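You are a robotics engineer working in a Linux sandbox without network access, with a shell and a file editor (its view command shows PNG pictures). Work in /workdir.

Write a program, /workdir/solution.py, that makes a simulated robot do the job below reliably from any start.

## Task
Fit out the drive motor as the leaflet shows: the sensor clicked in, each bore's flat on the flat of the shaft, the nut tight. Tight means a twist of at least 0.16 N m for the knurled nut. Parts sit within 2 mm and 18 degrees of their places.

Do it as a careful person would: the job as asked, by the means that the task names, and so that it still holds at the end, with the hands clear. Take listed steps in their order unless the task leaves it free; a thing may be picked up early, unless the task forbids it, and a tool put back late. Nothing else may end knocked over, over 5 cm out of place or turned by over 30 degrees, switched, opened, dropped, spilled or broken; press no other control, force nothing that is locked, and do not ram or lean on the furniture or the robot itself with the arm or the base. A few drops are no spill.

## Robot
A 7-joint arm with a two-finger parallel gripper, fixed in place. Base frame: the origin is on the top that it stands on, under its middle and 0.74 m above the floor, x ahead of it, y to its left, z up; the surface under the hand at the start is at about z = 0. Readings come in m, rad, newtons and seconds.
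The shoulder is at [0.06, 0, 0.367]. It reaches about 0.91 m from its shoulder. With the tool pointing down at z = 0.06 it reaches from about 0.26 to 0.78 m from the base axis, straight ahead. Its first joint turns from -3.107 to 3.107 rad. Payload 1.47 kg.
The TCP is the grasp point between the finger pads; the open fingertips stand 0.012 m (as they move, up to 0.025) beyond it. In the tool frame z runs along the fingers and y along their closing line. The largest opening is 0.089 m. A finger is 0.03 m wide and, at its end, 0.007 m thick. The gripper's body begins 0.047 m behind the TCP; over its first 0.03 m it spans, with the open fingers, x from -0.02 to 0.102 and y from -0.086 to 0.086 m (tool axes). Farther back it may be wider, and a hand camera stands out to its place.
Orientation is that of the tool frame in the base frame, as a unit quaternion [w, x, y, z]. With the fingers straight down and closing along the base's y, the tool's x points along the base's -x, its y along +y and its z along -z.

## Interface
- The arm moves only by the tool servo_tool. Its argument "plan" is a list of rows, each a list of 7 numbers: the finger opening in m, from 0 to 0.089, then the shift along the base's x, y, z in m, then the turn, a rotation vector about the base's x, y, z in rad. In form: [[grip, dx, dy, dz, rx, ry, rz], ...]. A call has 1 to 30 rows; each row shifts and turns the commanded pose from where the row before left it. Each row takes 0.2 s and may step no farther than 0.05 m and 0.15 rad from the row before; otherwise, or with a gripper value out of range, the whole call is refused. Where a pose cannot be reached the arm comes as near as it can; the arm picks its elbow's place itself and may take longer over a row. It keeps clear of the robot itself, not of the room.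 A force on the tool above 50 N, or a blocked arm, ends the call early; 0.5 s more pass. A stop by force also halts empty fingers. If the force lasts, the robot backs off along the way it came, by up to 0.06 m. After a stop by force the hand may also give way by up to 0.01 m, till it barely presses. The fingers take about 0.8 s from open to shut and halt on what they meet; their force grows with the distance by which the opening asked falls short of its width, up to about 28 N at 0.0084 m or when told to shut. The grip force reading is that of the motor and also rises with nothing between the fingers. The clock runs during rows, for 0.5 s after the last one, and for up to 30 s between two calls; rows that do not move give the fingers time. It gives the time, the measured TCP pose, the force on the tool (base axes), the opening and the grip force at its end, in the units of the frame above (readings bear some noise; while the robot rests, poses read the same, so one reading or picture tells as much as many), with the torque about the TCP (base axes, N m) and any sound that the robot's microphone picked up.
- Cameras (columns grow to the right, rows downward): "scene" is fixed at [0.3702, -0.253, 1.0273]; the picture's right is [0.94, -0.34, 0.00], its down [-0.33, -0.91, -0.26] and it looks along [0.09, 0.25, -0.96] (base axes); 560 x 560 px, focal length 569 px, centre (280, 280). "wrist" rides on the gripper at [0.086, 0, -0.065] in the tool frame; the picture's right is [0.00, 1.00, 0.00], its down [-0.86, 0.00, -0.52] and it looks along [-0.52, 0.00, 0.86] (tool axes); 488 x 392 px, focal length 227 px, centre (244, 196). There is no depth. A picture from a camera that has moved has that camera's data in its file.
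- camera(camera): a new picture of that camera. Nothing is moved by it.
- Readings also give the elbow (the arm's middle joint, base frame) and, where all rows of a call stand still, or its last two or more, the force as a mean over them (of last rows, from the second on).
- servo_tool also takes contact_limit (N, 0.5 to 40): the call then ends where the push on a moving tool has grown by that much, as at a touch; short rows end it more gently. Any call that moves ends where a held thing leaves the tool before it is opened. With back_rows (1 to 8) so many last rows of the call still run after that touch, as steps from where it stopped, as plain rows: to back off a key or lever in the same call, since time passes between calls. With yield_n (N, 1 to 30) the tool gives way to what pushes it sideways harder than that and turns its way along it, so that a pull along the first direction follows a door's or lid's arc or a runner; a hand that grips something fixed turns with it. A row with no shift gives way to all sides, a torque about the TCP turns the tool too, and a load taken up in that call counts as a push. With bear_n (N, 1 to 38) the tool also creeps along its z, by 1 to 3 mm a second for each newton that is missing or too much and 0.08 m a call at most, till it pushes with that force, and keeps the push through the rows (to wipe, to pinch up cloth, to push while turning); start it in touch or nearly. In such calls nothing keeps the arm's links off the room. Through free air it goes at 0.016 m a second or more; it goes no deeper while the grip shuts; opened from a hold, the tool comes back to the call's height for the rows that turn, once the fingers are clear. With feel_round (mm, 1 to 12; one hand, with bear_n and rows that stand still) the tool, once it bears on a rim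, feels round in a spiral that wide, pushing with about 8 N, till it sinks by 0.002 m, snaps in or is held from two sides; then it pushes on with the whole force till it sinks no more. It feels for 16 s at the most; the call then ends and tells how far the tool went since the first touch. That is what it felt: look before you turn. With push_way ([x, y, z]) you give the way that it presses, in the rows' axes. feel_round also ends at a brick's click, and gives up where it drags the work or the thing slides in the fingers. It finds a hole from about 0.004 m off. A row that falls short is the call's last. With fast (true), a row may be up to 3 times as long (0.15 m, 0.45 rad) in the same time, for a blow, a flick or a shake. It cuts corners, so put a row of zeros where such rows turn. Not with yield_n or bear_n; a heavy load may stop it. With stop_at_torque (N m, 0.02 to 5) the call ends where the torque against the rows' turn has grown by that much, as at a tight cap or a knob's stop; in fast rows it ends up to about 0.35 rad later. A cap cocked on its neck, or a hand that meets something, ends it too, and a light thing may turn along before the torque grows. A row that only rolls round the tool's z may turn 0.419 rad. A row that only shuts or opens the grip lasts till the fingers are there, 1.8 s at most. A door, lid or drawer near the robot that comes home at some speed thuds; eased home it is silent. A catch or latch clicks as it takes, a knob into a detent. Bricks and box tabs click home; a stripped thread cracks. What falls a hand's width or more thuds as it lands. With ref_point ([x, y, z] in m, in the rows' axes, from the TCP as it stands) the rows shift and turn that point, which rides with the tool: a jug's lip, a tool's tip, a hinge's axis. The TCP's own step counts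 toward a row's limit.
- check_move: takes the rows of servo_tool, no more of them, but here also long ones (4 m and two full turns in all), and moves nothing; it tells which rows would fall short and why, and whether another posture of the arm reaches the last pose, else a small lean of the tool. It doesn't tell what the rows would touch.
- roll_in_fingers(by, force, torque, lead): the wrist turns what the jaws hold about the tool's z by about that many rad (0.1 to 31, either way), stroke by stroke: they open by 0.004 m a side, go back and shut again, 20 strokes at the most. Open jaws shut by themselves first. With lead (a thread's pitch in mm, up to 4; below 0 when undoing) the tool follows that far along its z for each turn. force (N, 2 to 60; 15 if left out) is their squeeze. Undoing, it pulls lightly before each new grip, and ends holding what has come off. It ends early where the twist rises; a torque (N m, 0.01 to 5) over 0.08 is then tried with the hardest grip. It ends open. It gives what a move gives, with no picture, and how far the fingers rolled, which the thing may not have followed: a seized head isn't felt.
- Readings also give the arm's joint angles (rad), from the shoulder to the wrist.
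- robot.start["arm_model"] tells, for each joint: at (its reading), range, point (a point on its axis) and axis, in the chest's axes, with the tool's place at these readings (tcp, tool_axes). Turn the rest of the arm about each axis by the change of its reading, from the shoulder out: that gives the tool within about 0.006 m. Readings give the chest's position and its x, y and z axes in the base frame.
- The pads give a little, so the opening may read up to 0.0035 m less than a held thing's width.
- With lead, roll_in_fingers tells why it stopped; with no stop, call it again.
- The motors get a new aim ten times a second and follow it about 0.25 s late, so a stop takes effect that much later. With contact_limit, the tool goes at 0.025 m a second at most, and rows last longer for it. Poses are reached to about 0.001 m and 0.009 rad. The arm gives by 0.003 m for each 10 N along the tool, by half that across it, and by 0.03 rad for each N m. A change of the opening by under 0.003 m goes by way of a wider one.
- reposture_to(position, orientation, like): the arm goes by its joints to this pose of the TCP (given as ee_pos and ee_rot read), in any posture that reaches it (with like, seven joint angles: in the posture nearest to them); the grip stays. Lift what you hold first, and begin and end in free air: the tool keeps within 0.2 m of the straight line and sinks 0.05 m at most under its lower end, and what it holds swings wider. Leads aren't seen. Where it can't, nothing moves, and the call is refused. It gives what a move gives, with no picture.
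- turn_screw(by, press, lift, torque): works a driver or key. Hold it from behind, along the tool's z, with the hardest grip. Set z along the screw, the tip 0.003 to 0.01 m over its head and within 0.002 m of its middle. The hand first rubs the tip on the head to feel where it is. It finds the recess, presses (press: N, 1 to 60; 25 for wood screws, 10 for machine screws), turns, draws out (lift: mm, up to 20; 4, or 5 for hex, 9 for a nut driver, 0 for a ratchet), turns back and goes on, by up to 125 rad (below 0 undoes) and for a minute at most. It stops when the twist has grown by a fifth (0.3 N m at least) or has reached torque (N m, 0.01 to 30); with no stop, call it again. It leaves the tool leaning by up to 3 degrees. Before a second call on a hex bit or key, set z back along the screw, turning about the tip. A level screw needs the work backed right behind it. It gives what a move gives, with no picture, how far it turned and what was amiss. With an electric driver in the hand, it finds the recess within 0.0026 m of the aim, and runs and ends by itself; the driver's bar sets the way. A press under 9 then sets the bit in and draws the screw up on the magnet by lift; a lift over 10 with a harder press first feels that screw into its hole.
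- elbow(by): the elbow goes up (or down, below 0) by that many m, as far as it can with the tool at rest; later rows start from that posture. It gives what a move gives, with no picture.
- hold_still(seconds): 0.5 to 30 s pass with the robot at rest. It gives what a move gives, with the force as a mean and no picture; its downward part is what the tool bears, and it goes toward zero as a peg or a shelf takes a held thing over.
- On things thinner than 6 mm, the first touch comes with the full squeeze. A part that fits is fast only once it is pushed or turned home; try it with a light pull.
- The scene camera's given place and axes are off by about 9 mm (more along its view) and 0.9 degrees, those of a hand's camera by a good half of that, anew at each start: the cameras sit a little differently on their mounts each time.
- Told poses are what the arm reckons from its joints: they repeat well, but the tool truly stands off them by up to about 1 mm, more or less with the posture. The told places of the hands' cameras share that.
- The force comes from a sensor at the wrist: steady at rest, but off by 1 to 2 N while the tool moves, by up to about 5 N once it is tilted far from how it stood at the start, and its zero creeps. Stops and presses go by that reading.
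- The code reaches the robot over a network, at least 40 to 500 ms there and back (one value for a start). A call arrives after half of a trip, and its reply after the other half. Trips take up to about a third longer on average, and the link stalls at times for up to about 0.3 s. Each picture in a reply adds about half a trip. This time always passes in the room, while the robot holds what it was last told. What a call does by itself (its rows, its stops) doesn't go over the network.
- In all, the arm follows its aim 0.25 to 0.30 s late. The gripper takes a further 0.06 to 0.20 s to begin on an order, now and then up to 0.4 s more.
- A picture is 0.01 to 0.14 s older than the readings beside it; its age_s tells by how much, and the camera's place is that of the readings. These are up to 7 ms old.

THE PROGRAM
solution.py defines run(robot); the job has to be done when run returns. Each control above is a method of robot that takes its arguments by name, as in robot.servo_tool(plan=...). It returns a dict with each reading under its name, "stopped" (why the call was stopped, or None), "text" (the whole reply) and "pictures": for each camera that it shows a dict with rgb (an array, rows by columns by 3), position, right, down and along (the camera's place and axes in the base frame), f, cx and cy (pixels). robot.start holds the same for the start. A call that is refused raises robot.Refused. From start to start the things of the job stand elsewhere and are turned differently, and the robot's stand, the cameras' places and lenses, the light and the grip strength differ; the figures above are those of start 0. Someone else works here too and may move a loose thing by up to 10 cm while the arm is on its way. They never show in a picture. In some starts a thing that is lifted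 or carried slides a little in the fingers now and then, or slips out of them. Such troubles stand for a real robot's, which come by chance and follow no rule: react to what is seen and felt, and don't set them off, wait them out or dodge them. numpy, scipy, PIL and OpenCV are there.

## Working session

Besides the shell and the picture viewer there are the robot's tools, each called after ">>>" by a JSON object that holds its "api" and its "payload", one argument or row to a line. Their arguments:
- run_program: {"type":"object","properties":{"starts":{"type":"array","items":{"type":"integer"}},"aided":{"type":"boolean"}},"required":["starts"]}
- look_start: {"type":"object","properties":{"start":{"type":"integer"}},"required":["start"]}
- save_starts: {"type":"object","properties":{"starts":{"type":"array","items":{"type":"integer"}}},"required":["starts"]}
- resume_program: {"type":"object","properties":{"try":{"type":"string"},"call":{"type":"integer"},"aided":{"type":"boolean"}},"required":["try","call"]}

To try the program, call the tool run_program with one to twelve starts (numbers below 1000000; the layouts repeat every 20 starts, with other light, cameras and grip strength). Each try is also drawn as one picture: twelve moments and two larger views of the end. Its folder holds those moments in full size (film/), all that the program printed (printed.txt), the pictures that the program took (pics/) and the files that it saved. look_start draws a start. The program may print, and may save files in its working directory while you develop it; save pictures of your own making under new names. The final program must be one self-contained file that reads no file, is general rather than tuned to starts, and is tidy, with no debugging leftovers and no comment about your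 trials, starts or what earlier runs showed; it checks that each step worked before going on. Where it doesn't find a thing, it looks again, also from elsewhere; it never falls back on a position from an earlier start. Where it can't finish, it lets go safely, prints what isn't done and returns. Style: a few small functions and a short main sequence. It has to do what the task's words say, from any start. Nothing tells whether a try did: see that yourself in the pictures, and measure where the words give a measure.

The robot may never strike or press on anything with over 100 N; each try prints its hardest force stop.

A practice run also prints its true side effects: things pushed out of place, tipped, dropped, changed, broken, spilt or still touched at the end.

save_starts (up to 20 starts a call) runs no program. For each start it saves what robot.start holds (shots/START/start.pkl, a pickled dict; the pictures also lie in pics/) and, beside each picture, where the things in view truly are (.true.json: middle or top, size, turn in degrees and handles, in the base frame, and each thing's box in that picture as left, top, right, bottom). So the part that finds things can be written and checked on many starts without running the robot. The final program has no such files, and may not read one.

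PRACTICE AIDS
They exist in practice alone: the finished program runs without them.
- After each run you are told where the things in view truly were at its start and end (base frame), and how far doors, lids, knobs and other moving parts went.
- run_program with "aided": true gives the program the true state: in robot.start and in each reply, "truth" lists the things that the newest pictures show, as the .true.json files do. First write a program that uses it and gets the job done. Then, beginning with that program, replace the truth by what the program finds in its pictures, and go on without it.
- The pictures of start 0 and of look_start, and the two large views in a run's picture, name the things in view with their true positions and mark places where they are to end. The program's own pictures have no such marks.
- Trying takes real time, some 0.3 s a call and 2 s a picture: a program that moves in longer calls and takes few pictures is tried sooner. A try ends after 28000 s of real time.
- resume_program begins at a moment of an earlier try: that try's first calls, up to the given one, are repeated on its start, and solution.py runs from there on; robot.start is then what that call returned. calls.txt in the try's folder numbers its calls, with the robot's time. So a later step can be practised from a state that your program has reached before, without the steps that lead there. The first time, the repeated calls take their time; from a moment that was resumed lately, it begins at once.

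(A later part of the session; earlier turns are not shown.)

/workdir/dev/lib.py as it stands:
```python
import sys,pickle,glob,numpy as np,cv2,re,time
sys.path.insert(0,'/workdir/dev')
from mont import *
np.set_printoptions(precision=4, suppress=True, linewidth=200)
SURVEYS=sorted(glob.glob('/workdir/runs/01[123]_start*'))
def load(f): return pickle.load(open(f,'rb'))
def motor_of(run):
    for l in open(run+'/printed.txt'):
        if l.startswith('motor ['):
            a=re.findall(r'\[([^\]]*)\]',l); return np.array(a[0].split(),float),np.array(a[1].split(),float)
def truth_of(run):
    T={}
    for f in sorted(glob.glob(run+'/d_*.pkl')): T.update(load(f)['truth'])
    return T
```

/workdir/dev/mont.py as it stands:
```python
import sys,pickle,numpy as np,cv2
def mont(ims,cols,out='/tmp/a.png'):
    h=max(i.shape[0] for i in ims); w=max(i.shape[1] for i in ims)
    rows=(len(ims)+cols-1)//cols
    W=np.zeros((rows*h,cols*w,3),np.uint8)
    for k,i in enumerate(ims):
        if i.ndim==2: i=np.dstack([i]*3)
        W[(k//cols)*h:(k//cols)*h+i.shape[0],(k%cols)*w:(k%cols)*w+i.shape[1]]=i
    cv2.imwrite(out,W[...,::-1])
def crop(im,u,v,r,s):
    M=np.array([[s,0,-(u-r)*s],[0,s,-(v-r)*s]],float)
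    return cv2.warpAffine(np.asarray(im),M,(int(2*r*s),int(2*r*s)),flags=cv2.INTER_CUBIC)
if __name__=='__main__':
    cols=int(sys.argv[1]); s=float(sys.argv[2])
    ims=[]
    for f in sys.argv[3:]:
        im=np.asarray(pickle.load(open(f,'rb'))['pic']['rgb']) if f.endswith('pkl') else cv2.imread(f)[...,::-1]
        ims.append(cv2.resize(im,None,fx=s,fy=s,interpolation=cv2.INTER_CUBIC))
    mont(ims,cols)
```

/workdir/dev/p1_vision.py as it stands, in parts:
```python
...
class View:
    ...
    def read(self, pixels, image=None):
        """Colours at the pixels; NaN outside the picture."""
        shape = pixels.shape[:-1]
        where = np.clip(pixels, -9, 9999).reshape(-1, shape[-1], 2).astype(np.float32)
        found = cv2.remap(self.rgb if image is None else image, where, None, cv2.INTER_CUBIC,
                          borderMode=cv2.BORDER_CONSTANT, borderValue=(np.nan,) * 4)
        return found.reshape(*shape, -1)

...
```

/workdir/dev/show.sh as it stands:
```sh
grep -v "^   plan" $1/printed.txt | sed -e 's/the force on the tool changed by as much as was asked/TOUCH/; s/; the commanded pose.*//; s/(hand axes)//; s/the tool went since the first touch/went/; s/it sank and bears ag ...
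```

```bash
cd /workdir && sh dev/show.sh runs/014_start0 260; echo; echo ======; sh dev/show.sh runs/014_start1 260 | tail -60
```

```text
spot [ 0.512 -0.108  0.   ] 0.7726359963417053
spot2 [ 0.492 -0.1    0.   ] 0.45106402039527893
motor [ 0.4953 -0.0981 -0.      5.4894] [-0.0009 -0.0005  0.0041 -0.0032  0.0001  0.0016] 0.8717105263157895
speed sensor 0
   #14 seen-true [-1.   1.5 -0. ] yaw 2.9 q 0.77 true in hand [ -2.9  -0.3 -78.1] 77.0 tilt 0
   #15 seen-true [ 1.   0.9 -0. ] yaw -0.6 q 0.83 true in hand [ -1.8  -1.4 -87.8] -2.9 tilt 0
   gripped: t=77.8 p=[0.5291, -0.2168, 0.0376] F=[0.3, 0.1, 0.3] w=0.0158 q=[-0.1, 0.7, -0.3, 2.0, 0.4, 0.5, -1.4]
   #16 seen-true [ 0.9  1.1 -0. ] yaw 0.4 q 0.54 true in hand [ -0.2  -0.1 -37.6] -0.4 tilt 0
   over: t=88.1 p=[0.5157, -0.1197, 0.1365] F=[0.2, 0.0, 0.1] w=0.0158 q=[0.2, 0.4, -0.5, 2.2, 0.3, 0.6, 0.3]
   #17 seen-true [-0.7  1.3 -0.1] yaw 0.5 q 0.81 true in hand [  0.4   0.  -37.5] -0.5 tilt 0
   off goal [-0.632   1.5269  0.8956] -0.0002026010964232911
   down 0.1226: t=92.0 p=[0.5172, -0.121, 0.1229] F=[-0.6, 0.5, 3.1] w=0.0158 q=[0.2, 0.4, -0.5, 2.2, 0.3, 0.6, 0.3] heard: snap
   #19 seen-true [-0.6  0.6  0. ] yaw 0.5 q 0 true in hand [  0.1   1.  -86. ] -0.5 tilt 0
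shaft spacer 0
   #20 seen-true [ 0.3  0.4 -0. ] yaw -137.0 q 0.95 true in hand [ -4.2  -1.2 -77.9] 137.0 tilt 0
   gripped: t=111.4 p=[0.3373, 0.2327, 0.0282] F=[-0.2, 0.2, 0.2] w=0.0202 q=[0.8, 0.5, -0.0, 2.6, 0.2, 0.1, -0.2]
   #21 seen-true [ 0.1  0.  -0. ] yaw -137.0 q 0.95 true in hand [ -1.4   0.3 -28.2] 137.0 tilt 0
   over: t=120.7 p=[0.4974, -0.0974, 0.2284] F=[0.2, 0.0, 0.0] w=0.0202 q=[0.4, 0.1, -0.6, 2.3, 0.1, 0.8, -0.1]
   #22 seen-true [-1.   0.6  0.2] yaw -136.7 q 0.92 true in hand [ -1.5   0.1 -28.4] 136.7 tilt 0
   off goal [-0.1292  1.8601  1.1966] -2.605220074023589e-07
   down 0.1490: t=127.9 p=[0.4969, -0.0993, 0.1502] F=[0.1, 0.1, -0.2] w=0.0202 q=[0.4, 0.3, -0.6, 2.3, 0.3, 0.6, -0.2]
   #24 seen-true [0.1 1.  0. ] yaw -156.7 q 0 true in hand [  -1.8   -0.5 -148.5] 156.7 tilt 0
magnet disc 0
   #25 seen-true [-0.   0.7 -0. ] yaw -1.0 q 0.66 true in hand [  4.2  -2.8 -81.7] 124.5 tilt 0
   #26 seen-true [ 0.8 -0.  -0. ] yaw -1.0 q 0.73 true in hand [ -2.3  -0.3 -82.1] 49.5 tilt 0
   no grip: t=155.4 p=[0.7069, -0.2531, 0.0317] F=[0.2, 0.2, 0.1] w=0.0 q=[-0.2, 1.3, -0.3, 0.9, 0.3, 1.0, -1.4]
magnet disc 1
   #33 seen-true [-0.1  0.6 -0. ] yaw 0.0 q 0.77 true in hand [ 15.4  -4.3 -83.9] 130.5 tilt 0
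   #34 seen-true [ 0.2  0.6 -0. ] yaw -2.0 q 0.78 true in hand [  6.7  -2.7 -83.5] 93.0 tilt 0
   gripped: t=211.0 p=[0.6982, -0.3321, 0.0337] F=[0.4, 0.2, 0.4] w=0.0238 q=[-0.7, 1.3, 0.5, 0.8, -0.5, 1.0, -0.5]
   #35 seen-true [ 0.6  0.7 -0. ] yaw -3.0 q 0.62 true in hand [  0.8  -0.  -33.7] 93.0 tilt 0
   aside [ 0.5353 -0.4081  0.    ]
   set down: t=224.3 p=[0.5349, -0.406, 0.0344] F=[0.2, 0.0, 0.1] w=0.0238 q=[-1.1, 1.0, 0.4, 1.6, -0.5, 0.6, -0.4]
magnet disc 2
   #37 seen-true [-0.4  0.8 -0. ] yaw -1.0 q 0.62 true in hand [ -1.9  -4.6 -81.7] 129.2 tilt 0
   #38 seen-true [ 0.7  0.3 -0. ] yaw -1.0 q 0.68 true in hand [ -2.4  -2.6 -81.5] 46.7 tilt 0
   gripped: t=252.2 p=[0.5372, -0.4026, 0.0315] F=[0.2, 0.0, 0.2] w=0.0238 q=[-1.1, 1.1, 0.5, 1.5, -0.7, 0.8, -1.1]
   #39 seen-true [ 0.6  0.6 -0. ] yaw -2.0 q 0.59 true in hand [ -3.2  -0.3 -31.5] 46.7 tilt 0
   over: t=263.0 p=[0.495, -0.0987, 0.2319] F=[0.1, 0.1, 0.0] w=0.0238 q=[-0.9, 0.1, 0.6, 2.3, -0.1, 0.8, 1.4]
   #40 seen-true [-2.3  0.3 -0.6] yaw -2.0 q 0.59 true in hand [ -2.7  -0.  -30.9] 47.2 tilt 0
   off goal [-0.0501  4.3148  1.3971] 0.48139768349862905
   down 0.1490: t=270.4 p=[0.4954, -0.1024, 0.1502] F=[-2.5, 1.6, 0.8] w=0.0238 q=[-0.9, 0.3, 0.6, 2.3, -0.3, 0.6, 1.6]
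   #42 seen-true [-1.   0.3  0. ] yaw -1.5 q 0 true in hand [  -3.7   -0.5 -137.7] 46.7 tilt 0
cooling fan 0
   #43 seen-true [-0.1  1.2  0. ] yaw 0.0 q 0.68 true in hand [ -6.4   4.7 -88.9] 145.2 tilt 0
   #44 seen-true [ 0.7 -0.4  0. ] yaw -2.0 q 0.64 true in hand [ -3.6  -0.6 -88.6] 55.2 tilt 0
   gripped: t=301.5 p=[0.6779, -0.1462, 0.0399] F=[-0.2, 0.0, 2.4] w=0.0238 q=[-0.8, 1.2, 0.8, 1.4, -0.9, 1.0, -1.1]
   #45 seen-true [ 0.8 -0.7  0. ] yaw -2.0 q 0.51 true in hand [ -2.9   0.2 -39.9] 55.2 tilt 0
   over: t=313.7 p=[0.4949, -0.0978, 0.2401] F=[0.2, 0.3, -0.3] w=0.0238 q=[-1.0, 0.0, 0.8, 2.3, -0.0, 0.8, 1.5]
   #46 seen-true [-2.3  0.4  0.2] yaw -1.0 q 0.57 true in hand [ -1.8  -0.2 -40.1] 54.6 tilt 0
   off goal [0.4351 4.2882 1.2029] 0.48139768349862905
   down 0.1509: t=321.8 p=[0.4948, -0.1017, 0.1509] F=[0.3, 1.0, 0.4] w=0.0238 q=[-0.9, 0.3, 0.7, 2.3, -0.3, 0.6, 1.7] stopped in row 23: TOUCH
   #48 seen-true [-1.   0.2  0. ] yaw -1.5 q 0 true in hand [  -3.1   -0.5 -124. ] 55.1 tilt 0
iron flywheel 0
   #49 seen-true [-0.4  1.  -0. ] yaw -3.0 q 0.72 true in hand [ -5.1  -5.4 -91.8] 10.8 tilt 0
   gripped: t=341.9 p=[0.2539, -0.0531, 0.0417] F=[-0.7, -0.3, 0.8] w=0.0295 q=[-0.5, 0.2, -0.0, 3.0, -0.8, 0.0, 0.5]
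   #50 seen-true [-0.8  0.9 -0. ] yaw -3.0 q 0.66 true in hand [ -1.9  -0.4 -41.7] 10.8 tilt 0
   aside [ 0.2953 -0.1731  0.    ]
   carry failed: t=348.1 p=[0.2542, -0.0528, 0.2692] F=[0.4, 0.4, 0.1] w=0.0 q=[-0.3, -0.9, 0.1, 2.9, 0.0, 1.2, -0.0] stopped in row 5: the held thing left the tool
iron flywheel 1
   #52 seen-true [ 0.3  0.9 -0. ] yaw -4.0 q 0.77 true in hand [ -4.2  -1.1 -91.4] 13.2 tilt 0
   gripped: t=364.5 p=[0.2562, -0.0523, 0.0417] F=[0.2, 1.4, 3.1] w=0.0295 q=[-0.3, 0.2, 0.0, 3.0, -0.0, -0.0, 0.0]
   #53 seen-true [ 0.2  0.7 -0. ] yaw -4.0 q 0.64 true in hand [ -2.2  -0.3 -41.7] 13.2 tilt 0
   aside [ 0.2953 -0.1731  0.    ]
   set down: t=376.3 p=[0.2957, -0.1741, 0.0417] F=[0.1, 0.4, -5.9] w=0.0295 q=[-0.6, 0.3, -0.0, 2.8, 0.1, 0.2, -0.1] stopped in row 8: TOUCH
iron flywheel 2
   #55 seen-true [ 0.3  0.7 -0. ] yaw -3.0 q 0.81 true in hand [  2.8  -0.6 -90.9] 13.3 tilt 0
   gripped: t=393.2 p=[0.2937, -0.1717, 0.0405] F=[-0.5, 1.2, 1.5] w=0.0292 q=[-0.6, 0.3, 0.0, 2.8, 0.2, -0.0, -0.1]
   #56 seen-true [-1.1  0.5 -0. ] yaw 0.0 q 0.62 true in hand [  1.8  -0.3 -40.5] 13.3 tilt 0
   over: t=401.7 p=[0.4937, -0.0968, 0.2397] F=[-0.1, 0.6, -6.0] w=0.0295 q=[-0.4, 0.0, 0.2, 2.3, -0.0, 0.8, 0.8]
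   #57 seen-true [-1.9  1.   1.2] yaw -2.0 q 0.57 true in hand [  2.   -0.9 -41.7] 13.8 tilt 2
   off goal [-1.4033  1.1897  0.1966] -1.5186023165013482
   down 0.1715: t=407.8 p=[0.4946, -0.0979, 0.1897] F=[-0.6, 1.0, -5.5] w=0.0295 q=[-0.4, 0.1, 0.2, 2.3, -0.0, 0.7, 0.8] stopped in row 15: TOUCH
   felt: t=416.7 p=[0.4938, -0.0979, 0.1712] F=[2.9, 0.3, -3.9] w=0.0295 q=[-0.4, 0.2, 0.2, 2.3, -0.0, 0.6, 0.8] went: [-0.0011, -0.0002, 0.0] stopped in row 3: SANK
   #59 seen-true [-0.6  0.8  0. ] yaw -1.5 q 0 true in hand [   2.1    0.6 -103.9] 14.2 tilt 0
belt pulley 0
   #60 seen-true [ 0.7 -0.9  0. ] yaw -1.0 q 0.89 true in hand [ -2.2   0.1 -79.2] 2.3 tilt 0
   gripped: t=437.8 p=[0.3907, -0.0319, 0.0289] F=[-0.2, 0.5, 0.6] w=0.0281 q=[-0.1, 0.4, 0.0, 2.7, 0.1, 0.0, -2.1]
   #61 seen-true [ 0.3 -1.3  0. ] yaw -2.0 q 0.88 true in hand [ -1.1   0.2 -28.9] 3.3 tilt 0
   carry failed: t=442.4 p=[0.394, -0.0316, 0.2282] F=[0.8, 0.0, 2.4] w=0.0 q=[-0.1, -0.3, -0.0, 2.7, -0.0, 0.8, -2.1] stopped in row 6: the held thing left the tool
belt pulley 1
   not seen
belt pulley 2
   #75 seen-true [-0.4  1.6  0. ] yaw 0.0 q 0.91 true in hand [  5.8  -5.9 -77.1] 125.7 tilt 0
   gripped: t=522.6 p=[0.3724, -0.0382, 0.0274] F=[0.5, -0.2, 1.1] w=0.0281 q=[-0.2, 0.4, 0.0, 2.7, -0.3, 0.0, -0.2]
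   #76 seen-true [-0.2  0.9  0. ] yaw 0.0 q 0.66 true in hand [  4.8  -0.1 -27.4] 118.2 tilt 0
   over: t=535.0 p=[0.4946, -0.0956, 0.225] F=[0.3, 0.1, -0.7] w=0.0281 q=[-1.0, 0.1, 0.7, 2.3, -0.1, 0.8, 2.7]
   #77 seen-true [-1.4 -0.6 -0.4] yaw 0.0 q 0.84 true in hand [  4.8   0.1 -27. ] 117.7 tilt 0
   off goal [-4.1576  1.9732 -1.3953] -0.5186023165013597
   down 0.1824: t=541.0 p=[0.4996, -0.0975, 0.1819] F=[-0.5, 0.3, 0.7] w=0.0281 q=[-1.0, 0.2, 0.8, 2.3, -0.3, 0.7, 2.8] stopped in row 12: TOUCH
   #79 seen-true [-0.6 -0.8  0. ] yaw -0.5 q 0 true in hand [  3.5   0.4 -79.9] 118.2 tilt 0
thrust washer 0
   #80 seen-true [-0.  1. -0.] yaw 17.4 q 0.45 true in hand [  8.4   1.4 -72.4] -17.4 tilt 0
   gripped: t=561.8 p=[0.6105, -0.2878, 0.0348] F=[0.1, 0.5, 0.4] w=0.0256 q=[-1.0, 1.1, 0.6, 1.5, -0.8, 0.8, 0.4]
   #81 seen-true [-0.2  1.  -0. ] yaw 17.4 q 0.73 true in hand [  5.    0.1 -22.8] -17.4 tilt 0
   over: t=570.7 p=[0.4853, -0.0972, 0.2218] F=[0.3, 0.2, 0.0] w=0.0256 q=[-1.6, 0.2, 1.4, 2.3, -0.2, 0.8, 0.2]
   #82 seen-true [-1.6  0.9 -1. ] yaw 15.3 q 0.78 true in hand [  3.8   0.  -21.8] -15.3 tilt 1
   off goal [-7.7481  1.2477 -0.0033] 1.8671425901981615e-07
   down 0.1978: t=574.5 p=[0.493, -0.0989, 0.2149] F=[-0.2, 0.4, 0.4] w=0.0256 q=[-1.5, 0.2, 1.3, 2.3, -0.3, 0.8, 0.2] stopped in row 4: TOUCH
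   felt: t=578.3 p=[0.4912, -0.0978, 0.1998] F=[-0.3, 0.1, 0.8] w=0.0256 q=[-1.4, 0.3, 1.2, 2.3, -0.4, 0.8, 0.3] went: [-0.0021, 0.001, -0.0147] stopped in row 3: SANK
   #84 seen-true [0.1 1.  0. ] yaw 13.3 q 0 true in hand [  3.4   0.3 -60.2] -12.8 tilt 0
knurled nut 0
knurled nut 1
   #91 seen-true [ 0.9  0.4 -0. ] yaw 87.6 q 0.91 true in hand [ -2.4  -1.8 -77. ] -125.1 tilt 0
   gripped: t=628.1 p=[0.5135, 0.0264, 0.0279] F=[-0.2, -0.2, 0.1] w=0.0299 q=[-2.5, -0.7, 2.6, 2.2, 0.8, 0.4, -1.4]
   #92 seen-true [ 0.5  0.  -0. ] yaw 87.6 q 0.67 true in hand [ -0.6   0.1 -27.9] -132.6 tilt 0
   over: t=637.3 p=[0.4957, -0.0985, 0.2272] F=[0.1, 0.1, -0.5] w=0.0299 q=[-2.2, -0.2, 2.0, 2.3, 0.2, 0.8, -0.2]
   #93 seen-true [-0.7  1.5  0.3] yaw 87.3 q 0.66 true in hand [ -0.6  -0.6 -28.2] -132.3 tilt 0
   off goal [-0.7073  0.6566  0.2951] -5.170185521332328e-07
   down 0.2069: t=641.3 p=[0.4957, -0.0994, 0.2201] F=[-0.5, 0.4, -0.5] w=0.0299 q=[-2.2, -0.2, 2.0, 2.3, 0.2, 0.8, -0.2] stopped in row 4: TOUCH
   felt: t=650.0 p=[0.4947, -0.0989, 0.2145] F=[0.5, 0.3, 0.5] w=0.0299 q=[-2.2, -0.2, 2.0, 2.3, 0.3, 0.7, -0.2] went: [-0.0006, 0.0, -0.001] stopped in row 3: SANK
   rolled: t=716.9 p=[0.4956, -0.0982, 0.2121] F=[0.2, 0.2, -0.1] w=0.0446 q=[-2.0, -0.9, 1.6, 2.2, 1.1, 1.2, 2.8] fingers rolled: 19.199 strokes: 7
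   rolled: t=778.4 p=[0.4951, -0.0988, 0.2107] F=[0.2, 0.4, -0.1] w=0.0446 q=[-2.0, -0.9, 1.6, 2.2, 1.1, 1.2, 2.8] fingers rolled: 15.708 strokes: 6
   rolled: t=802.9 p=[0.4947, -0.0988, 0.2102] F=[-0.1, 0.5, -0.2] w=0.0439 q=[-2.0, -0.7, 1.6, 2.3, 0.9, 1.0, 1.6] fingers rolled: 2.321 strokes: 3 stopped: the twist at the wrist rose to the torque asked for
   #95 seen-true [-0.8 -0.5 -1. ] yaw 87.3 q 0 true in hand [ -1.    0.9 -55.3] -2.9 tilt 0

======
   off goal [0.4043 0.3378 0.1966] -4.4316136520872145e-07
   down 0.1490: t=120.1 p=[0.4599, -0.0641, 0.1493] F=[-0.2, -0.2, -0.2] w=0.0196 q=[1.5, -1.0, -1.6, 2.4, -1.2, 1.2, 0.8]
   #30 seen-true [-1.4 -0.1  0. ] yaw -146.0 q 0 true in hand [  -0.     1.3 -148.3] 146.0 tilt 0
magnet disc 0
   #31 seen-true [-1.1  0.4 -0. ] yaw 1.0 q 0.75 true in hand [  3.8  -1.5 -81.5] -146.4 tilt 0
   #32 seen-true [-0.8  0.3 -0. ] yaw 0.0 q 0.81 true in hand [  7.8  -0.5 -82.7] -123.9 tilt 0
   gripped: t=139.6 p=[0.7137, -0.2571, 0.0331] F=[0.1, 0.3, 0.1] w=0.0236 q=[2.3, -1.5, -2.1, 1.0, -1.3, 1.1, 0.8]
   #33 seen-true [-2.5  0.4 -0. ] yaw 2.0 q 0.65 true in hand [  3.    0.2 -33.1] -124.9 tilt 0
   aside [ 0.6336 -0.2579  0.    ]
   set down: t=148.5 p=[0.6348, -0.2579, 0.0328] F=[0.4, 0.3, 1.2] w=0.0236 q=[2.0, -1.3, -2.1, 1.5, -1.4, 1.0, 1.1]
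magnet disc 1
   #35 seen-true [-2.1  0.3 -0. ] yaw 1.0 q 0.72 true in hand [ -2.9  -0.3 -81. ] -147.7 tilt 0
   gripped: t=162.0 p=[0.6369, -0.2585, 0.031] F=[0.0, 0.1, 0.3] w=0.0236 q=[2.0, -1.4, -2.0, 1.4, -1.3, 1.2, 0.6]
   #36 seen-true [-1.7  0.2 -0. ] yaw 2.0 q 0.69 true in hand [ -0.1   0.5 -31. ] -147.7 tilt 0
   over: t=170.7 p=[0.46, -0.0612, 0.2306] F=[-0.1, 0.1, 0.1] w=0.0236 q=[1.5, -1.3, -1.3, 2.3, -1.2, 1.5, -1.1]
   #37 seen-true [-1.   0.3 -0.4] yaw 1.0 q 0.57 true in hand [  1.2  -0.2 -30.6] -147.8 tilt 0
   off goal [1.3284 1.8708 0.5982] -1.1635824959295358
   down 0.1490: t=176.8 p=[0.4596, -0.0644, 0.149] F=[1.5, -2.5, 1.4] w=0.0236 q=[1.5, -1.3, -1.6, 2.4, -1.4, 1.4, -1.0]
   #39 seen-true [1.3 1.1 0. ] yaw -2.8 q 0 true in hand [  -0.5   -0.9 -136.7] -144.0 tilt 0
cooling fan 0
   #40 seen-true [-1.4  0.1 -0. ] yaw -1.0 q 0.67 true in hand [ -3.3  -2.8 -87.4] 99.4 tilt 0
   #41 seen-true [-1.2  0.5 -0. ] yaw 0.0 q 0.65 true in hand [ -0.7   0.2 -87.7] 46.9 tilt 0
   gripped: t=200.1 p=[0.3797, -0.2293, 0.0376] F=[0.0, 0.1, 0.5] w=0.0239 q=[1.1, -1.3, -1.9, 2.4, -1.6, 1.1, 0.0]
   #42 seen-true [-1.6  0.6 -0. ] yaw -1.0 q 0.61 true in hand [ -0.6   0.5 -37.6] 46.9 tilt 0
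   over: t=208.6 p=[0.459, -0.0663, 0.2363] F=[0.1, 0.2, -0.1] w=0.0239 q=[1.3, -0.5, -1.4, 2.4, -0.6, 1.0, 1.9]
   #43 seen-true [-2.2 -0.6 -0.3] yaw 0.0 q 0.59 true in hand [ -1.3  -0.  -37.3] 46.7 tilt 0
   off goal [-0.2059  0.1534 -0.301 ] 0.8364175040704417
   down 0.1490: t=214.9 p=[0.4594, -0.0656, 0.1486] F=[-0.7, 3.1, 1.6] w=0.0239 q=[1.6, -0.5, -1.8, 2.4, -0.8, 0.7, 2.0]
   #45 seen-true [-1.  -1.4  0. ] yaw 0.2 q 0 true in hand [  -2.4    0.6 -123.5] 46.6 tilt 0
iron flywheel 0
   #46 seen-true [-0.7  0.5 -0. ] yaw -3.0 q 0.73 true in hand [  3.    5.4 -90.2] 1.2 tilt 0
   gripped: t=230.9 p=[0.3334, 0.0747, 0.0401] F=[0.6, 1.0, 0.0] w=0.0301 q=[1.9, -0.9, -2.0, 2.7, -1.6, 0.8, 1.1]
   #47 seen-true [-0.5  0.8 -0. ] yaw -5.0 q 0.64 true in hand [ -0.3   0.4 -40.1] 1.2 tilt 0
   over: t=237.7 p=[0.4592, -0.0657, 0.2383] F=[-0.1, 0.2, -5.7] w=0.0301 q=[1.4, -0.7, -1.4, 2.4, -0.8, 1.1, 1.2]
   #48 seen-true [-1.6  0.   0.2] yaw 1.0 q 0.66 true in hand [ -0.6   0.4 -40.3] 1.0 tilt 0
   off goal [-0.8118 -1.0148 -0.8037] 5.836417504070436
   down 0.1711: t=243.4 p=[0.4596, -0.0645, 0.1747] F=[-0.4, 0.8, -5.6] w=0.0301 q=[1.5, -0.7, -1.6, 2.4, -0.9, 0.9, 1.3] stopped in row 18: TOUCH
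   felt: t=251.3 p=[0.4591, -0.0647, 0.1712] F=[2.4, 1.5, -5.2] w=0.0301 q=[1.5, -0.7, -1.7, 2.4, -0.9, 0.9, 1.3] went: [-0.0009, -0.0002, 0.0001] stopped in row 3: SANK
   #50 seen-true [-1.7 -0.3  0. ] yaw 0.2 q 0 true in hand [   0.2    1.2 -103.6] 1.1 tilt 0
belt pulley 0
   #51 seen-true [-1.3  0.1  0. ] yaw 0.0 q 0.73 true in hand [ -0.9   0.2 -78.8] -84.8 tilt 0
   gripped: t=264.4 p=[0.5873, -0.124, 0.0284] F=[0.0, 0.2, 0.4] w=0.0281 q=[2.0, -1.2, -2.2, 1.8, -1.3, 0.9, 0.7]
   #52 seen-true [-1.6  0.2  0. ] yaw 0.0 q 0.73 true in hand [  0.5   1.1 -28.4] -84.8 tilt 0
   over: t=271.5 p=[0.4601, -0.0634, 0.227] F=[-0.2, 0.1, -0.6] w=0.0281 q=[1.4, -1.0, -1.4, 2.3, -1.0, 1.3, -0.1]
   #53 seen-true [-1.6  0.4 -0.4] yaw 0.0 q 0.73 true in hand [  1.6   0.5 -28. ] -85.0 tilt 0
   off goal [ 0.9088  0.2198 -0.3954] -0.163582495929547
   down 0.1834: t=276.1 p=[0.4588, -0.0648, 0.1827] F=[-0.7, -1.2, 0.5] w=0.0281 q=[1.5, -1.0, -1.5, 2.4, -1.1, 1.2, -0.1] stopped in row 12: TOUCH
   #55 seen-true [-1.  1.  0.] yaw 0.2 q 0 true in hand [  1.    0.4 -79.9] -85.1 tilt 0
thrust washer 0
   #56 seen-true [-510.6  164.7    0. ] yaw 19.4 q 0.0 true in hand [  0.1  -5.5 -72.3] -19.4 tilt 0
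   not seen
thrust washer 1
   not seen
thrust washer 2
   not seen
thrust washer 3
   not seen
thrust washer 4
   not seen
Not done: thrust washer
```

View /workdir/start0/pics/000_scene.png

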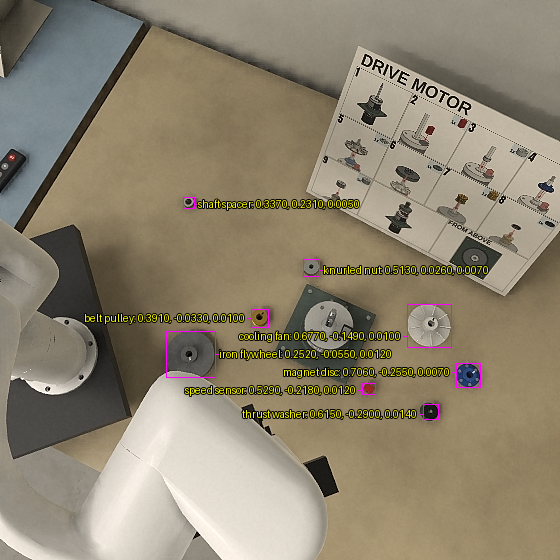

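```bash
cd /workdir && ls runs/014_start1 | head -120; nproc; free -g
```

```text
calls.txt
d_001_scene_find_motor.pkl
d_002_wrist_find_motor.pkl
d_003_wrist_find_motor.pkl
d_004_wrist_find_motor.pkl
d_005_wrist_find_motor.pkl
d_006_wrist_find_motor.pkl
d_007_wrist_find_motor.pkl
d_008_wrist_survey.pkl
d_009_wrist_survey.pkl
d_010_wrist_survey.pkl
d_011_wrist_survey.pkl
d_012_wrist_survey.pkl
d_013_wrist_survey.pkl
d_014_wrist_locate.pkl
d_015_wrist_locate.pkl
d_016_wrist_pick.pkl
d_017_wrist_fit_on.pkl
d_018_wrist_fit_on.pkl
d_019_wrist_fit_on.pkl
d_020_wrist_survey.pkl
d_021_wrist_survey.pkl
d_022_wrist_survey.pkl
d_023_wrist_survey.pkl
d_024_wrist_survey.pkl
d_025_wrist_survey.pkl
d_026_wrist_locate.pkl
d_027_wrist_pick.pkl
d_028_wrist_fit_on.pkl
d_029_wrist_fit_on.pkl
d_030_wrist_fit_on.pkl
d_031_wrist_locate.pkl
d_032_wrist_locate.pkl
d_033_wrist_pick.pkl
d_034_wrist_set_aside.pkl
d_035_wrist_locate.pkl
d_036_wrist_pick.pkl
d_037_wrist_fit_on.pkl
d_038_wrist_fit_on.pkl
d_039_wrist_fit_on.pkl
d_040_wrist_locate.pkl
d_041_wrist_locate.pkl
d_042_wrist_pick.pkl
d_043_wrist_fit_on.pkl
d_044_wrist_fit_on.pkl
d_045_wrist_fit_on.pkl
d_046_wrist_locate.pkl
d_047_wrist_pick.pkl
d_048_wrist_fit_on.pkl
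d_049_wrist_fit_on.pkl
d_050_wrist_fit_on.pkl
d_051_wrist_locate.pkl
d_052_wrist_pick.pkl
d_053_wrist_fit_on.pkl
d_054_wrist_fit_on.pkl
d_055_wrist_fit_on.pkl
d_056_wrist_locate.pkl
d_057_wrist_locate.pkl
d_058_wrist_survey.pkl
d_059_wrist_survey.pkl
d_060_wrist_survey.pkl
d_061_wrist_survey.pkl
d_062_wrist_survey.pkl
d_063_wrist_survey.pkl
d_064_wrist_locate.pkl
d_065_wrist_survey.pkl
d_066_wrist_survey.pkl
d_067_wrist_survey.pkl
d_068_wrist_survey.pkl
d_069_wrist_survey.pkl
d_070_wrist_survey.pkl
d_071_wrist_locate.pkl
d_072_wrist_survey.pkl
d_073_wrist_survey.pkl
d_074_wrist_survey.pkl
d_075_wrist_survey.pkl
d_076_wrist_survey.pkl
d_077_wrist_survey.pkl
d_078_wrist_locate.pkl
d_079_wrist_survey.pkl
d_080_wrist_survey.pkl
d_081_wrist_survey.pkl
d_082_wrist_survey.pkl
d_083_wrist_survey.pkl
d_084_wrist_survey.pkl
d_085_wrist_locate.pkl
d_086_wrist_survey.pkl
d_087_wrist_survey.pkl
d_088_wrist_survey.pkl
d_089_wrist_survey.pkl
d_090_wrist_survey.pkl
d_091_wrist_survey.pkl
film
film.png
pics
printed.txt
solution.py
2
               total        used        free      shared  buff/cache   available
Mem:               3           0           3           0           0           3
Swap:              0           0           0
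```

```bash
cd /workdir && python3 dev/mont.py 3 1.0 runs/014_start1/d_05[3-7]_*.pkl runs/014_start0/d_080*.pkl runs/014_start0/d_081*.pkl runs/014_start0/d_085*.pkl runs/014_start0/d_095*.pkl; ls runs/014_start0 | sed -n 75,100p
```

```text
d_074_wrist_survey.pkl
d_075_wrist_locate.pkl
d_076_wrist_pick.pkl
d_077_wrist_fit_on.pkl
d_078_wrist_fit_on.pkl
d_079_wrist_fit_on.pkl
d_080_wrist_locate.pkl
d_081_wrist_pick.pkl
d_082_wrist_fit_on.pkl
d_083_wrist_fit_on.pkl
d_084_wrist_fit_on.pkl
d_085_wrist_survey.pkl
d_086_wrist_survey.pkl
d_087_wrist_survey.pkl
d_088_wrist_survey.pkl
d_089_wrist_survey.pkl
d_090_wrist_survey.pkl
d_091_wrist_locate.pkl
d_092_wrist_pick.pkl
d_093_wrist_fit_on.pkl
d_094_wrist_fit_on.pkl
d_095_wrist_fit_on.pkl
film
film.png
pics
printed.txt
```

View /tmp/a.png

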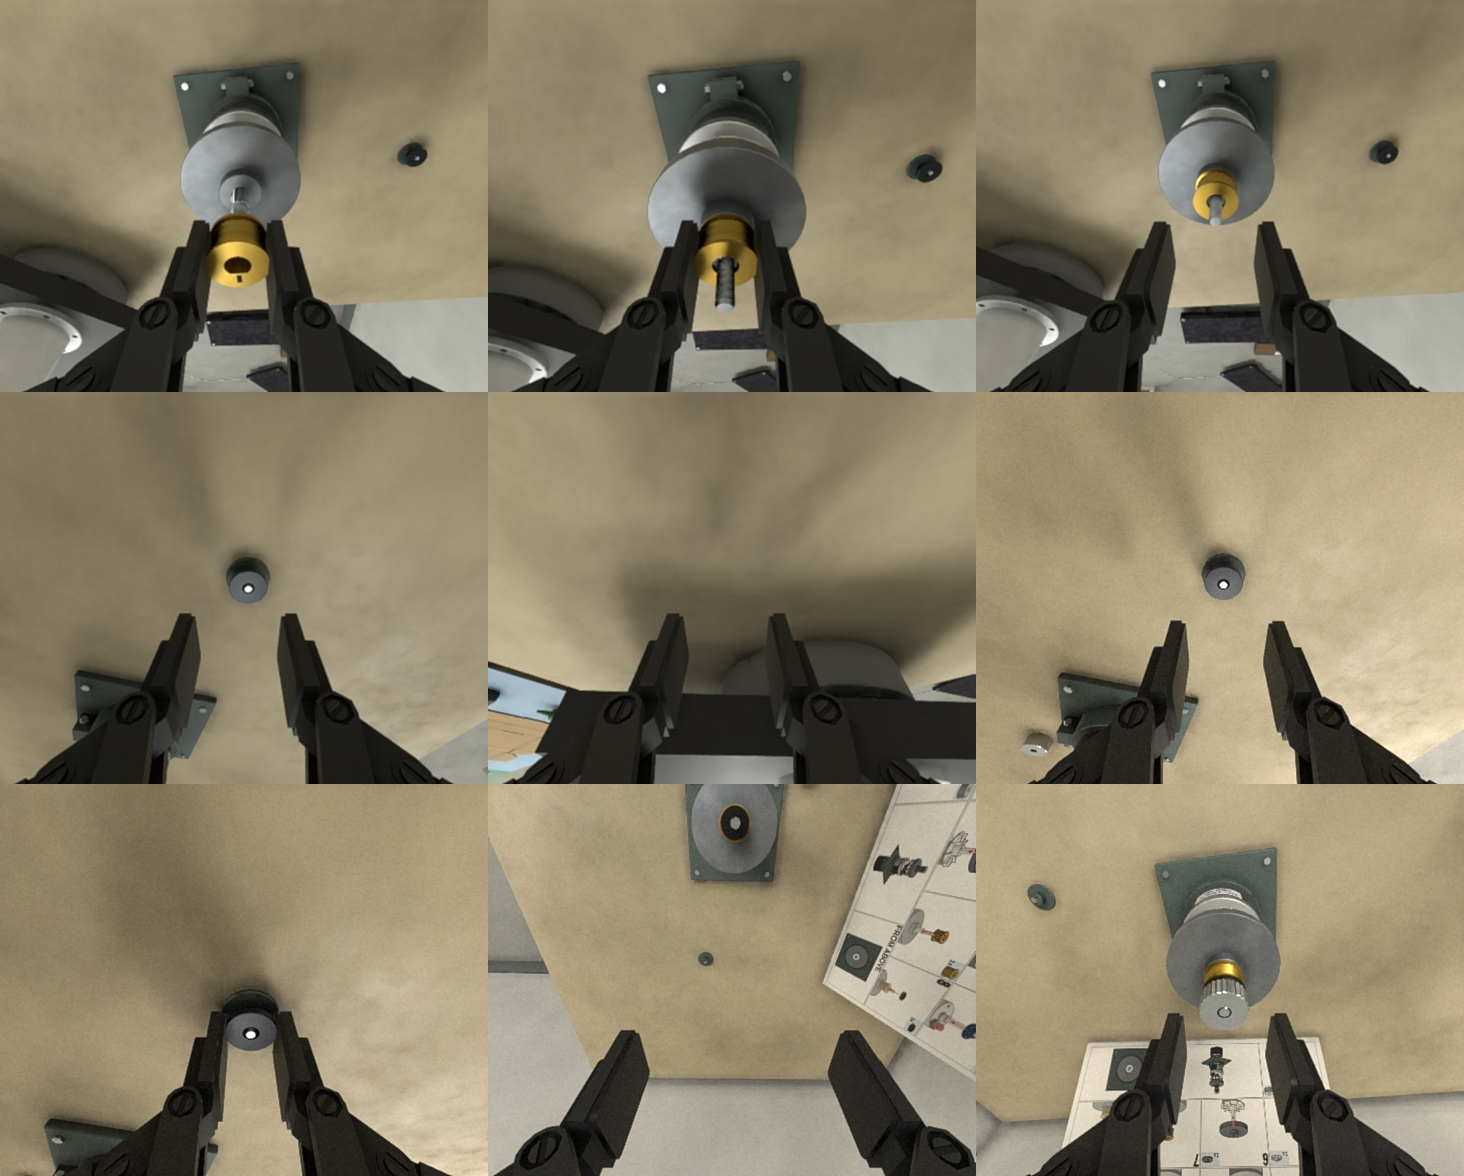

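```bash
cd /workdir && sed -n 20,60p runs/014_start0/calls.txt | cut -c1-330; ls runs/012_start24; cat runs/012_start24/printed.txt | cut -c1-200
```

```text
20 37.4 s camera
21 40.4 s servo_tool
22 40.9 s camera
23 44.0 s servo_tool
24 44.5 s camera
25 47.6 s servo_tool
26 48.1 s camera
27 51.2 s servo_tool
28 51.7 s camera
29 54.4 s servo_tool
30 60.4 s servo_tool
31 62.9 s servo_tool
32 63.4 s camera
33 65.9 s servo_tool
34 69.1 s servo_tool
35 71.4 s servo_tool
36 72.0 s camera
37 73.6 s servo_tool
38 75.8 s servo_tool
39 77.8 s servo_tool
40 78.3 s camera
41 80.2 s servo_tool
42 82.6 s servo_tool
43 85.9 s servo_tool
44 88.1 s servo_tool
45 88.6 s camera
46 90.2 s servo_tool
47 92.0 s servo_tool
48 92.5 s camera
49 95.0 s servo_tool
50 96.6 s servo_tool
51 97.0 s camera
52 99.1 s servo_tool
53 102.5 s servo_tool
54 104.9 s servo_tool
55 105.4 s camera
56 107.2 s servo_tool
57 109.4 s servo_tool
58 111.4 s servo_tool
59 111.8 s camera
60 113.5 s servo_tool
calls.txt
d_001_scene_find_motor.pkl
d_002_wrist_find_motor.pkl
d_003_wrist_find_motor.pkl
d_004_wrist_find_motor.pkl
d_005_wrist_find_motor.pkl
d_006_wrist_find_motor.pkl
d_007_wrist_find_motor.pkl
d_008_wrist_survey.pkl
d_009_wrist_survey.pkl
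d_010_wrist_survey.pkl
d_011_wrist_survey.pkl
d_012_wrist_survey.pkl
d_013_wrist_survey.pkl
d_014_scene_survey.pkl
film
film.png
pics
printed.txt
solution.py
3.141592653589793 0.0
spot [ 0.46  -0.048  0.   ] 0.6025981903076172
spot2 [ 0.456 -0.064  0.   ] 0.5069764852523804
motor [ 0.4591 -0.0643 -0.      5.4931] [ 0.0098  0.0025  0.0044 -0.0005  0.0059 -0.0045] 0.87893864013267
clock: 46.2
ee_pos: [0.536, -0.1286, 0.3598]
ee_rot: [-0.001, 0.341, 0.94, -0.001]
contact_force: [0.2, -0.1, 0.3]
ft_torque: [0.02, 0.03, -0.01]
grip_width: 0.0888
finger_force: 0.1
joint angles: [0.511, 0.086, -0.805, 1.874, 0.065, 1.211, -2.759]
elbow: [0.132, -0.003, 0.6559]
joints allow a turn about the tool's z of: [6.283, -0.175]
chest position: [-0.0001, 0.0, 0.3668]
chest axes: [[1.0, 0.0, 0.0], [0.0, 1.0, 0.0], [0.0, 0.0, 1.0]]
```

```bash
cd /workdir && cat > /tmp/t1.py <<'E'
exec(open('dev/lib.py').read())
from scipy.spatial.transform import Rotation
for f in sorted(glob.glob('runs/014_start0/d_*wrist*.pkl'))[:70]:
    d=load(f); r=d['read']
    A=Rotation.from_quat(np.roll(r['ee_rot'],-1)).as_matrix()
    yaw=np.arctan2(A[0,1],-A[1,1])
    print(f.split('/')[-1], ((np.array(r['ee_pos'])-d['aim'])*1000).round(1), round(np.degrees((yaw-d['yaw']+np.pi)%(2*np.pi)-np.pi),2), np.degrees(A[:2,2]).round(2), round(d['lean'],3))
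E
python3 /tmp/t1.py
```

```text
d_002_wrist_find_motor.pkl [-0.1  0.4  0.3] 0.0 [0. 0.] 0.0
d_003_wrist_find_motor.pkl [0.2 0.2 0.2] -0.12 [-0.01 -0.11] 0.0
d_004_wrist_find_motor.pkl [-0.4  0.4  0.4] -0.18 [-0.06 -0.1 ] 0.0
d_005_wrist_find_motor.pkl [-0.6  0.7  0. ] 0.08 [0. 0.] 0.0
d_006_wrist_find_motor.pkl [-0.8  0.7  0.3] 0.06 [-0.05 -0.1 ] 0.0
d_007_wrist_find_motor.pkl [ 0.1  0.6 -0.3] -0.06 [-0.25  0.03] 0.0
d_008_wrist_survey.pkl [0.  1.2 0. ] 0.08 [ 0.15 -0.21] 0.0
d_009_wrist_survey.pkl [-0.9  1.   0.4] 0.31 [ 0.16 -0.02] 0.0
d_010_wrist_survey.pkl [-0.4  0.3 -0.4] 0.29 [0.15 0.07] 0.0
d_011_wrist_survey.pkl [ 0.3  0.5 -0.4] 0.15 [-0.02  0.11] 0.0
d_012_wrist_survey.pkl [ 0.2  0.7 -0.4] -0.08 [-0.07  0.09] 0.0
d_013_wrist_survey.pkl [-0.1  0.8  0. ] 0.4 [ 0.13 -0.3 ] 0.0
d_014_wrist_locate.pkl [ 0.4 -0.4  1.1] 0.33 [-0.07  0.15] 0.0
d_015_wrist_locate.pkl [0.3 0.4 0.8] 0.24 [-0.11 -0.04] 0.0
d_016_wrist_pick.pkl [-0.1 -0.1  0.6] 0.24 [ 0.04 -0.11] 0.0
d_017_wrist_fit_on.pkl [-0.2  0.6  0.9] 0.2 [-0.04 -0.11] 0.0
d_018_wrist_fit_on.pkl [0.7 0.9 2.3] 0.2 [-0.04 -0.11] 0.0
d_019_wrist_fit_on.pkl [-0.3  0.3  1. ] 0.2 [-0.04 -0.11] 0.0
d_020_wrist_locate.pkl [0.5 0.7 0.9] 0.25 [0.11 0.04] 0.0
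d_021_wrist_pick.pkl [0.3 1.2 1.2] 0.25 [0.11 0.04] 0.0
d_022_wrist_fit_on.pkl [0.8 1.3 1.2] 0.52 [-0.01 -0.11] 0.0
d_023_wrist_fit_on.pkl [0.2 1.2 1.2] 0.52 [-0.01 -0.11] 0.0
d_024_wrist_fit_on.pkl [0.2 1.6 1.5] 0.29 [ 0. -0.] 0.0
d_025_wrist_locate.pkl [0.9 1.9 1.2] 0.28 [ 0. -0.] 0.0
d_026_wrist_locate.pkl [0.9 1.3 1.6] 0.23 [ 0.05 -0.1 ] 0.0
d_027_wrist_survey.pkl [0.6 2.1 1.5] 0.29 [0.19 0.17] 0.0
d_028_wrist_survey.pkl [0.4 2.  1.5] 0.08 [0.02 0.16] 0.0
d_029_wrist_survey.pkl [0.1 1.7 1. ] 0.15 [-0.34 -0.05] 0.0
d_030_wrist_survey.pkl [-0.4  2.1  1.1] 0.29 [0.04 0.11] 0.0
d_031_wrist_survey.pkl [-0.3  2.5  0.9] 0.31 [-0.07  0.09] 0.0
d_032_wrist_survey.pkl [-0.1  2.2  1.5] 0.3 [ 0.13 -0.09] 0.0
d_033_wrist_locate.pkl [0.4 2.2 2.3] 0.01 [ 4.93 -2.5 ] 0.1
d_034_wrist_locate.pkl [0.1 2.2 1.9] 0.07 [5.66 0.96] 0.1
d_035_wrist_pick.pkl [0.5 2.7 1.8] 0.07 [5.66 0.96] 0.1
d_036_wrist_set_aside.pkl [0.8 2.6 1.2] 0.25 [ 5.95 -0.27] 0.1
d_037_wrist_locate.pkl [0.5 2.4 1.2] 0.0 [-0.04 -0.11] 0.0
d_038_wrist_locate.pkl [-0.2  2.7  1. ] -0.06 [ 0.04 -0.11] 0.0
d_039_wrist_pick.pkl [0.9 2.8 1. ] -0.06 [ 0.04 -0.11] 0.0
d_040_wrist_fit_on.pkl [0.  2.  1.4] 0.14 [-0.16  0.  ] 0.0
d_041_wrist_fit_on.pkl [0.4 2.6 1.2] 0.06 [-0.16  0.  ] 0.0
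d_042_wrist_fit_on.pkl [0.5 2.3 0.7] 0.06 [-0.16  0.  ] 0.0
d_043_wrist_locate.pkl [0.3 1.8 0.9] 0.15 [0.14 0.21] 0.0
d_044_wrist_locate.pkl [0.1 2.4 0.6] -0.13 [0.02 0.16] 0.0
d_045_wrist_pick.pkl [0.4 2.2 1.9] 0.35 [-0.05  0.25] 0.0
d_046_wrist_fit_on.pkl [-0.6  2.4  1.2] 0.21 [ 0.07 -0.09] 0.0
d_047_wrist_fit_on.pkl [-0.3  2.8  0. ] 0.2 [ 0.07 -0.09] 0.0
d_048_wrist_fit_on.pkl [-0.1  2.4  0. ] 0.2 [ 0.07 -0.09] 0.0
d_049_wrist_locate.pkl [-0.6  1.5  0.2] -0.04 [-5.44  1.63] -0.1
d_050_wrist_pick.pkl [-0.4  1.4 -0.2] -0.04 [-5.46  1.52] -0.1
d_051_wrist_set_aside.pkl [-1.3  0.5  0.5] 0.0 [-5.23  1.49] -0.095
d_052_wrist_locate.pkl [-0.8  0.9 -0.2] -0.16 [-5.42  1.77] -0.1
d_053_wrist_pick.pkl [-0.7  0.6 -0.2] -0.16 [-5.42  1.77] -0.1
d_054_wrist_set_aside.pkl [-1.2  0.7 -0.4] 0.01 [-4.53  3.43] -0.1
d_055_wrist_locate.pkl [-0.9  0.4  0.4] 0.21 [-0.07  0.14] 0.0
d_056_wrist_pick.pkl [-0.9  0.9  0. ] 0.21 [0.07 0.22] 0.0
d_057_wrist_fit_on.pkl [-1.1  0.8  0.2] 0.29 [-0.16 -0.04] 0.0
d_058_wrist_fit_on.pkl [0. 0. 0.] 0.0 [ 0.71 -0.13] 0.009
d_059_wrist_fit_on.pkl [-0.4  0.4 -0.1] -0.0 [ 0.19 -0.37] 0.009
d_060_wrist_locate.pkl [-0.7  0.   0.2] -0.17 [0.06 0.1 ] 0.0
d_061_wrist_pick.pkl [-0.9  0.1 -0.1] -0.17 [0.06 0.1 ] 0.0
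d_062_wrist_survey.pkl [-3.2 -0.1 -3.4] 0.14 [-0.55 -0.15] 0.0
d_063_wrist_survey.pkl [-3.5  0.2 -3.6] -0.17 [-0.68  0.49] 0.0
d_064_wrist_survey.pkl [-3.5  0.5 -3.6] 0.04 [0.05 0.47] 0.0
d_065_wrist_survey.pkl [-3.1  0.5 -3.9] 0.03 [0.55 0.15] 0.0
d_066_wrist_survey.pkl [-3.8  1.  -3.6] -0.1 [ 0.43 -0.54] 0.0
d_067_wrist_survey.pkl [-3.5  0.5 -3.3] -0.15 [ 0.22 -0.66] 0.0
d_068_wrist_locate.pkl [-4.7  1.3 -2.4] -0.38 [0.15 0.6 ] 0.0
d_069_wrist_survey.pkl [-4.5  1.  -2.6] 0.04 [-0.75 -0.32] 0.0
d_070_wrist_survey.pkl [-3.9  0.5 -2.6] -0.17 [-0.3  0.2] 0.0
d_071_wrist_survey.pkl [-4.7  0.7 -2.5] -0.3 [0.18 0.37] 0.0
```

```bash
cd /workdir && grep -ho "stopped.*" runs/*/printed.txt | sed -e 's/row [0-9]*/row N/' | cut -c1-400 | sort | uniq -c | sort -rn | head -40; grep -h "commanded" runs/00[2-9]*/printed.txt | head -8 | cut -c1-600
```

```text
     29 stopped in row N: the force on the tool changed by as much as was asked; the commanded pose now lies on the row's line, as far along as the tool got
     13 stopped in row N: it sank and bears again, or is held from two sides; the commanded pose is now the measured one
      9 stopped stopped in row N: the force on the tool changed by as much as was asked; the commanded pose now lies on the row's line, as far along as the tool got
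      5 stopped: the twist at the wrist rose to the torque asked for
      4 stopped', 'text', 'clock', 'ee_pos', 'ee_rot', 'contact_force', 'ft_torque', 'grip_width', 'finger_force', 'joint angles', 'elbow', "joints allow a turn about the tool's z of", 'chest position', 'chest axes', 'truth', 'pictures'])
      2 stopped': None, 'text': 'every row Nis in reach', 'every row is in reach': '', 'pictures': {}}
      2 stopped', 'text', 'clock', 'ee_pos', 'ee_rot', 'contact_force', 'ft_torque', 'grip_width', 'finger_force', 'joint angles', 'elbow', 'out of reach, approached as far as the arm can', "joints allow a turn about the tool's z of", 'chest position', 'chest axes', 'truth', 'pictures'])
      2 stopped in row N: the held thing left the tool; the commanded pose is now the measured one
      1 stopped': None, 'text': 'would fall short: row N, 2 (row 1: the arm is stretched; short by 0.062 m and 0.105 rad; no clear posture reaches the last pose from here; it does with the tool turned by [0.471, -0.227, 0.0] rad about the base axes)', 'would fall short': 'row 1, 2 (row 1: the arm is stretched; short by 0.062 m and 0.105 rad; no clear posture reaches the last pose from here; it does with t
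      1 stopped': None, 'text': 'would fall short: row N, 2 (row 1: the arm is stretched; short by 0.031 m and 0.017 rad; no clear posture reaches the last pose from here; it does with the tool turned by [0.122, -0.506, 0.0] rad about the base axes)', 'would fall short': 'row 1, 2 (row 1: the arm is stretched; short by 0.031 m and 0.017 rad; no clear posture reaches the last pose from here; it does with t
      1 stopped': None, 'text': 'would fall short: row N (row 2: joint 2, 4 at its end (1 is at the shoulder); short by 0.157 m and 0.0 rad; another posture of the arm reaches the last pose)', 'would fall short': 'row 2 (row 2: joint 2, 4 at its end (1 is at the shoulder); short by 0.157 m and 0.0 rad; another posture of the arm reaches the last pose)', 'pictures': {}}
      1 stopped': None, 'text': 'would fall short: row N (row 2: joint 2, 4 at its end (1 is at the shoulder); short by 0.115 m and 0.0 rad; another posture of the arm reaches the last pose)', 'would fall short': 'row 2 (row 2: joint 2, 4 at its end (1 is at the shoulder); short by 0.115 m and 0.0 rad; another posture of the arm reaches the last pose)', 'pictures': {}}
      1 stopped': None, 'text': 'would fall short: row N (row 2: joint 2, 4 at its end (1 is at the shoulder); short by 0.109 m and 0.0 rad; another posture of the arm reaches the last pose)', 'would fall short': 'row 2 (row 2: joint 2, 4 at its end (1 is at the shoulder); short by 0.109 m and 0.0 rad; another posture of the arm reaches the last pose)', 'pictures': {}}
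      1 stopped in row N: the force on the tool changed by as much as was asked; the commanded pose now lies on the row's line, as far along as the tool got 78.8
      1 stopped in row N: the force on the tool changed by as much as was asked; the commanded pose now lies on the row's line, as far along as the tool got 71.5
      1 stopped in row N: the force on the tool changed by as much as was asked; the commanded pose now lies on the row's line, as far along as the tool got 59.0
      1 stopped in row N: the force on the tool changed by as much as was asked; the commanded pose now lies on the row's line, as far along as the tool got 51.0
      1 stopped in row N: the force on the tool changed by as much as was asked; the commanded pose now lies on the row's line, as far along as the tool got 43.8
      1 stopped in row N: the force on the tool changed by as much as was asked; the commanded pose now lies on the row's line, as far along as the tool got 36.6
      1 stopped in row N: the force on the tool changed by as much as was asked; the commanded pose now lies on the row's line, as far along as the tool got 29.1
      1 stopped in row N: the force on the tool changed by as much as was asked; the commanded pose now lies on the row's line, as far along as the tool got 21.7
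      1 stopped in row N: the force on the tool changed by as much as was asked; the commanded pose now lies on the row's line, as far along as the tool got 13.5
stopped stopped in row 12: the force on the tool changed by as much as was asked; the commanded pose now lies on the row's line, as far along as the tool got
table 0.089 0.0887 [0.5506, -0.171, 0.0121] [-0.5, 0.1, 0.4] [-0.01, -0.03, -0.01] stopped in row 12: the force on the tool changed by as much as was asked; the commanded pose now lies on the row's line, as far along as the tool got 13.5
stopped stopped in row 8: the force on the tool changed by as much as was asked; the commanded pose now lies on the row's line, as far along as the tool got
table 0.06 0.0601 [0.5496, -0.1702, 0.0209] [-0.2, 0.0, 0.6] [0.02, 0.01, 0.0] stopped in row 8: the force on the tool changed by as much as was asked; the commanded pose now lies on the row's line, as far along as the tool got 21.7
stopped stopped in row 6: the force on the tool changed by as much as was asked; the commanded pose now lies on the row's line, as far along as the tool got
table 0.045 0.045 [0.5503, -0.1696, 0.0235] [-0.1, -0.1, 0.2] [0.03, 0.01, 0.01] stopped in row 6: the force on the tool changed by as much as was asked; the commanded pose now lies on the row's line, as far along as the tool got 29.1
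stopped stopped in row 6: the force on the tool changed by as much as was asked; the commanded pose now lies on the row's line, as far along as the tool got
table 0.03 0.0301 [0.5504, -0.1697, 0.0249] [0.3, 0.1, 0.5] [-0.03, -0.01, 0.0] stopped in row 6: the force on the tool changed by as much as was asked; the commanded pose now lies on the row's line, as far along as the tool got 36.6
```

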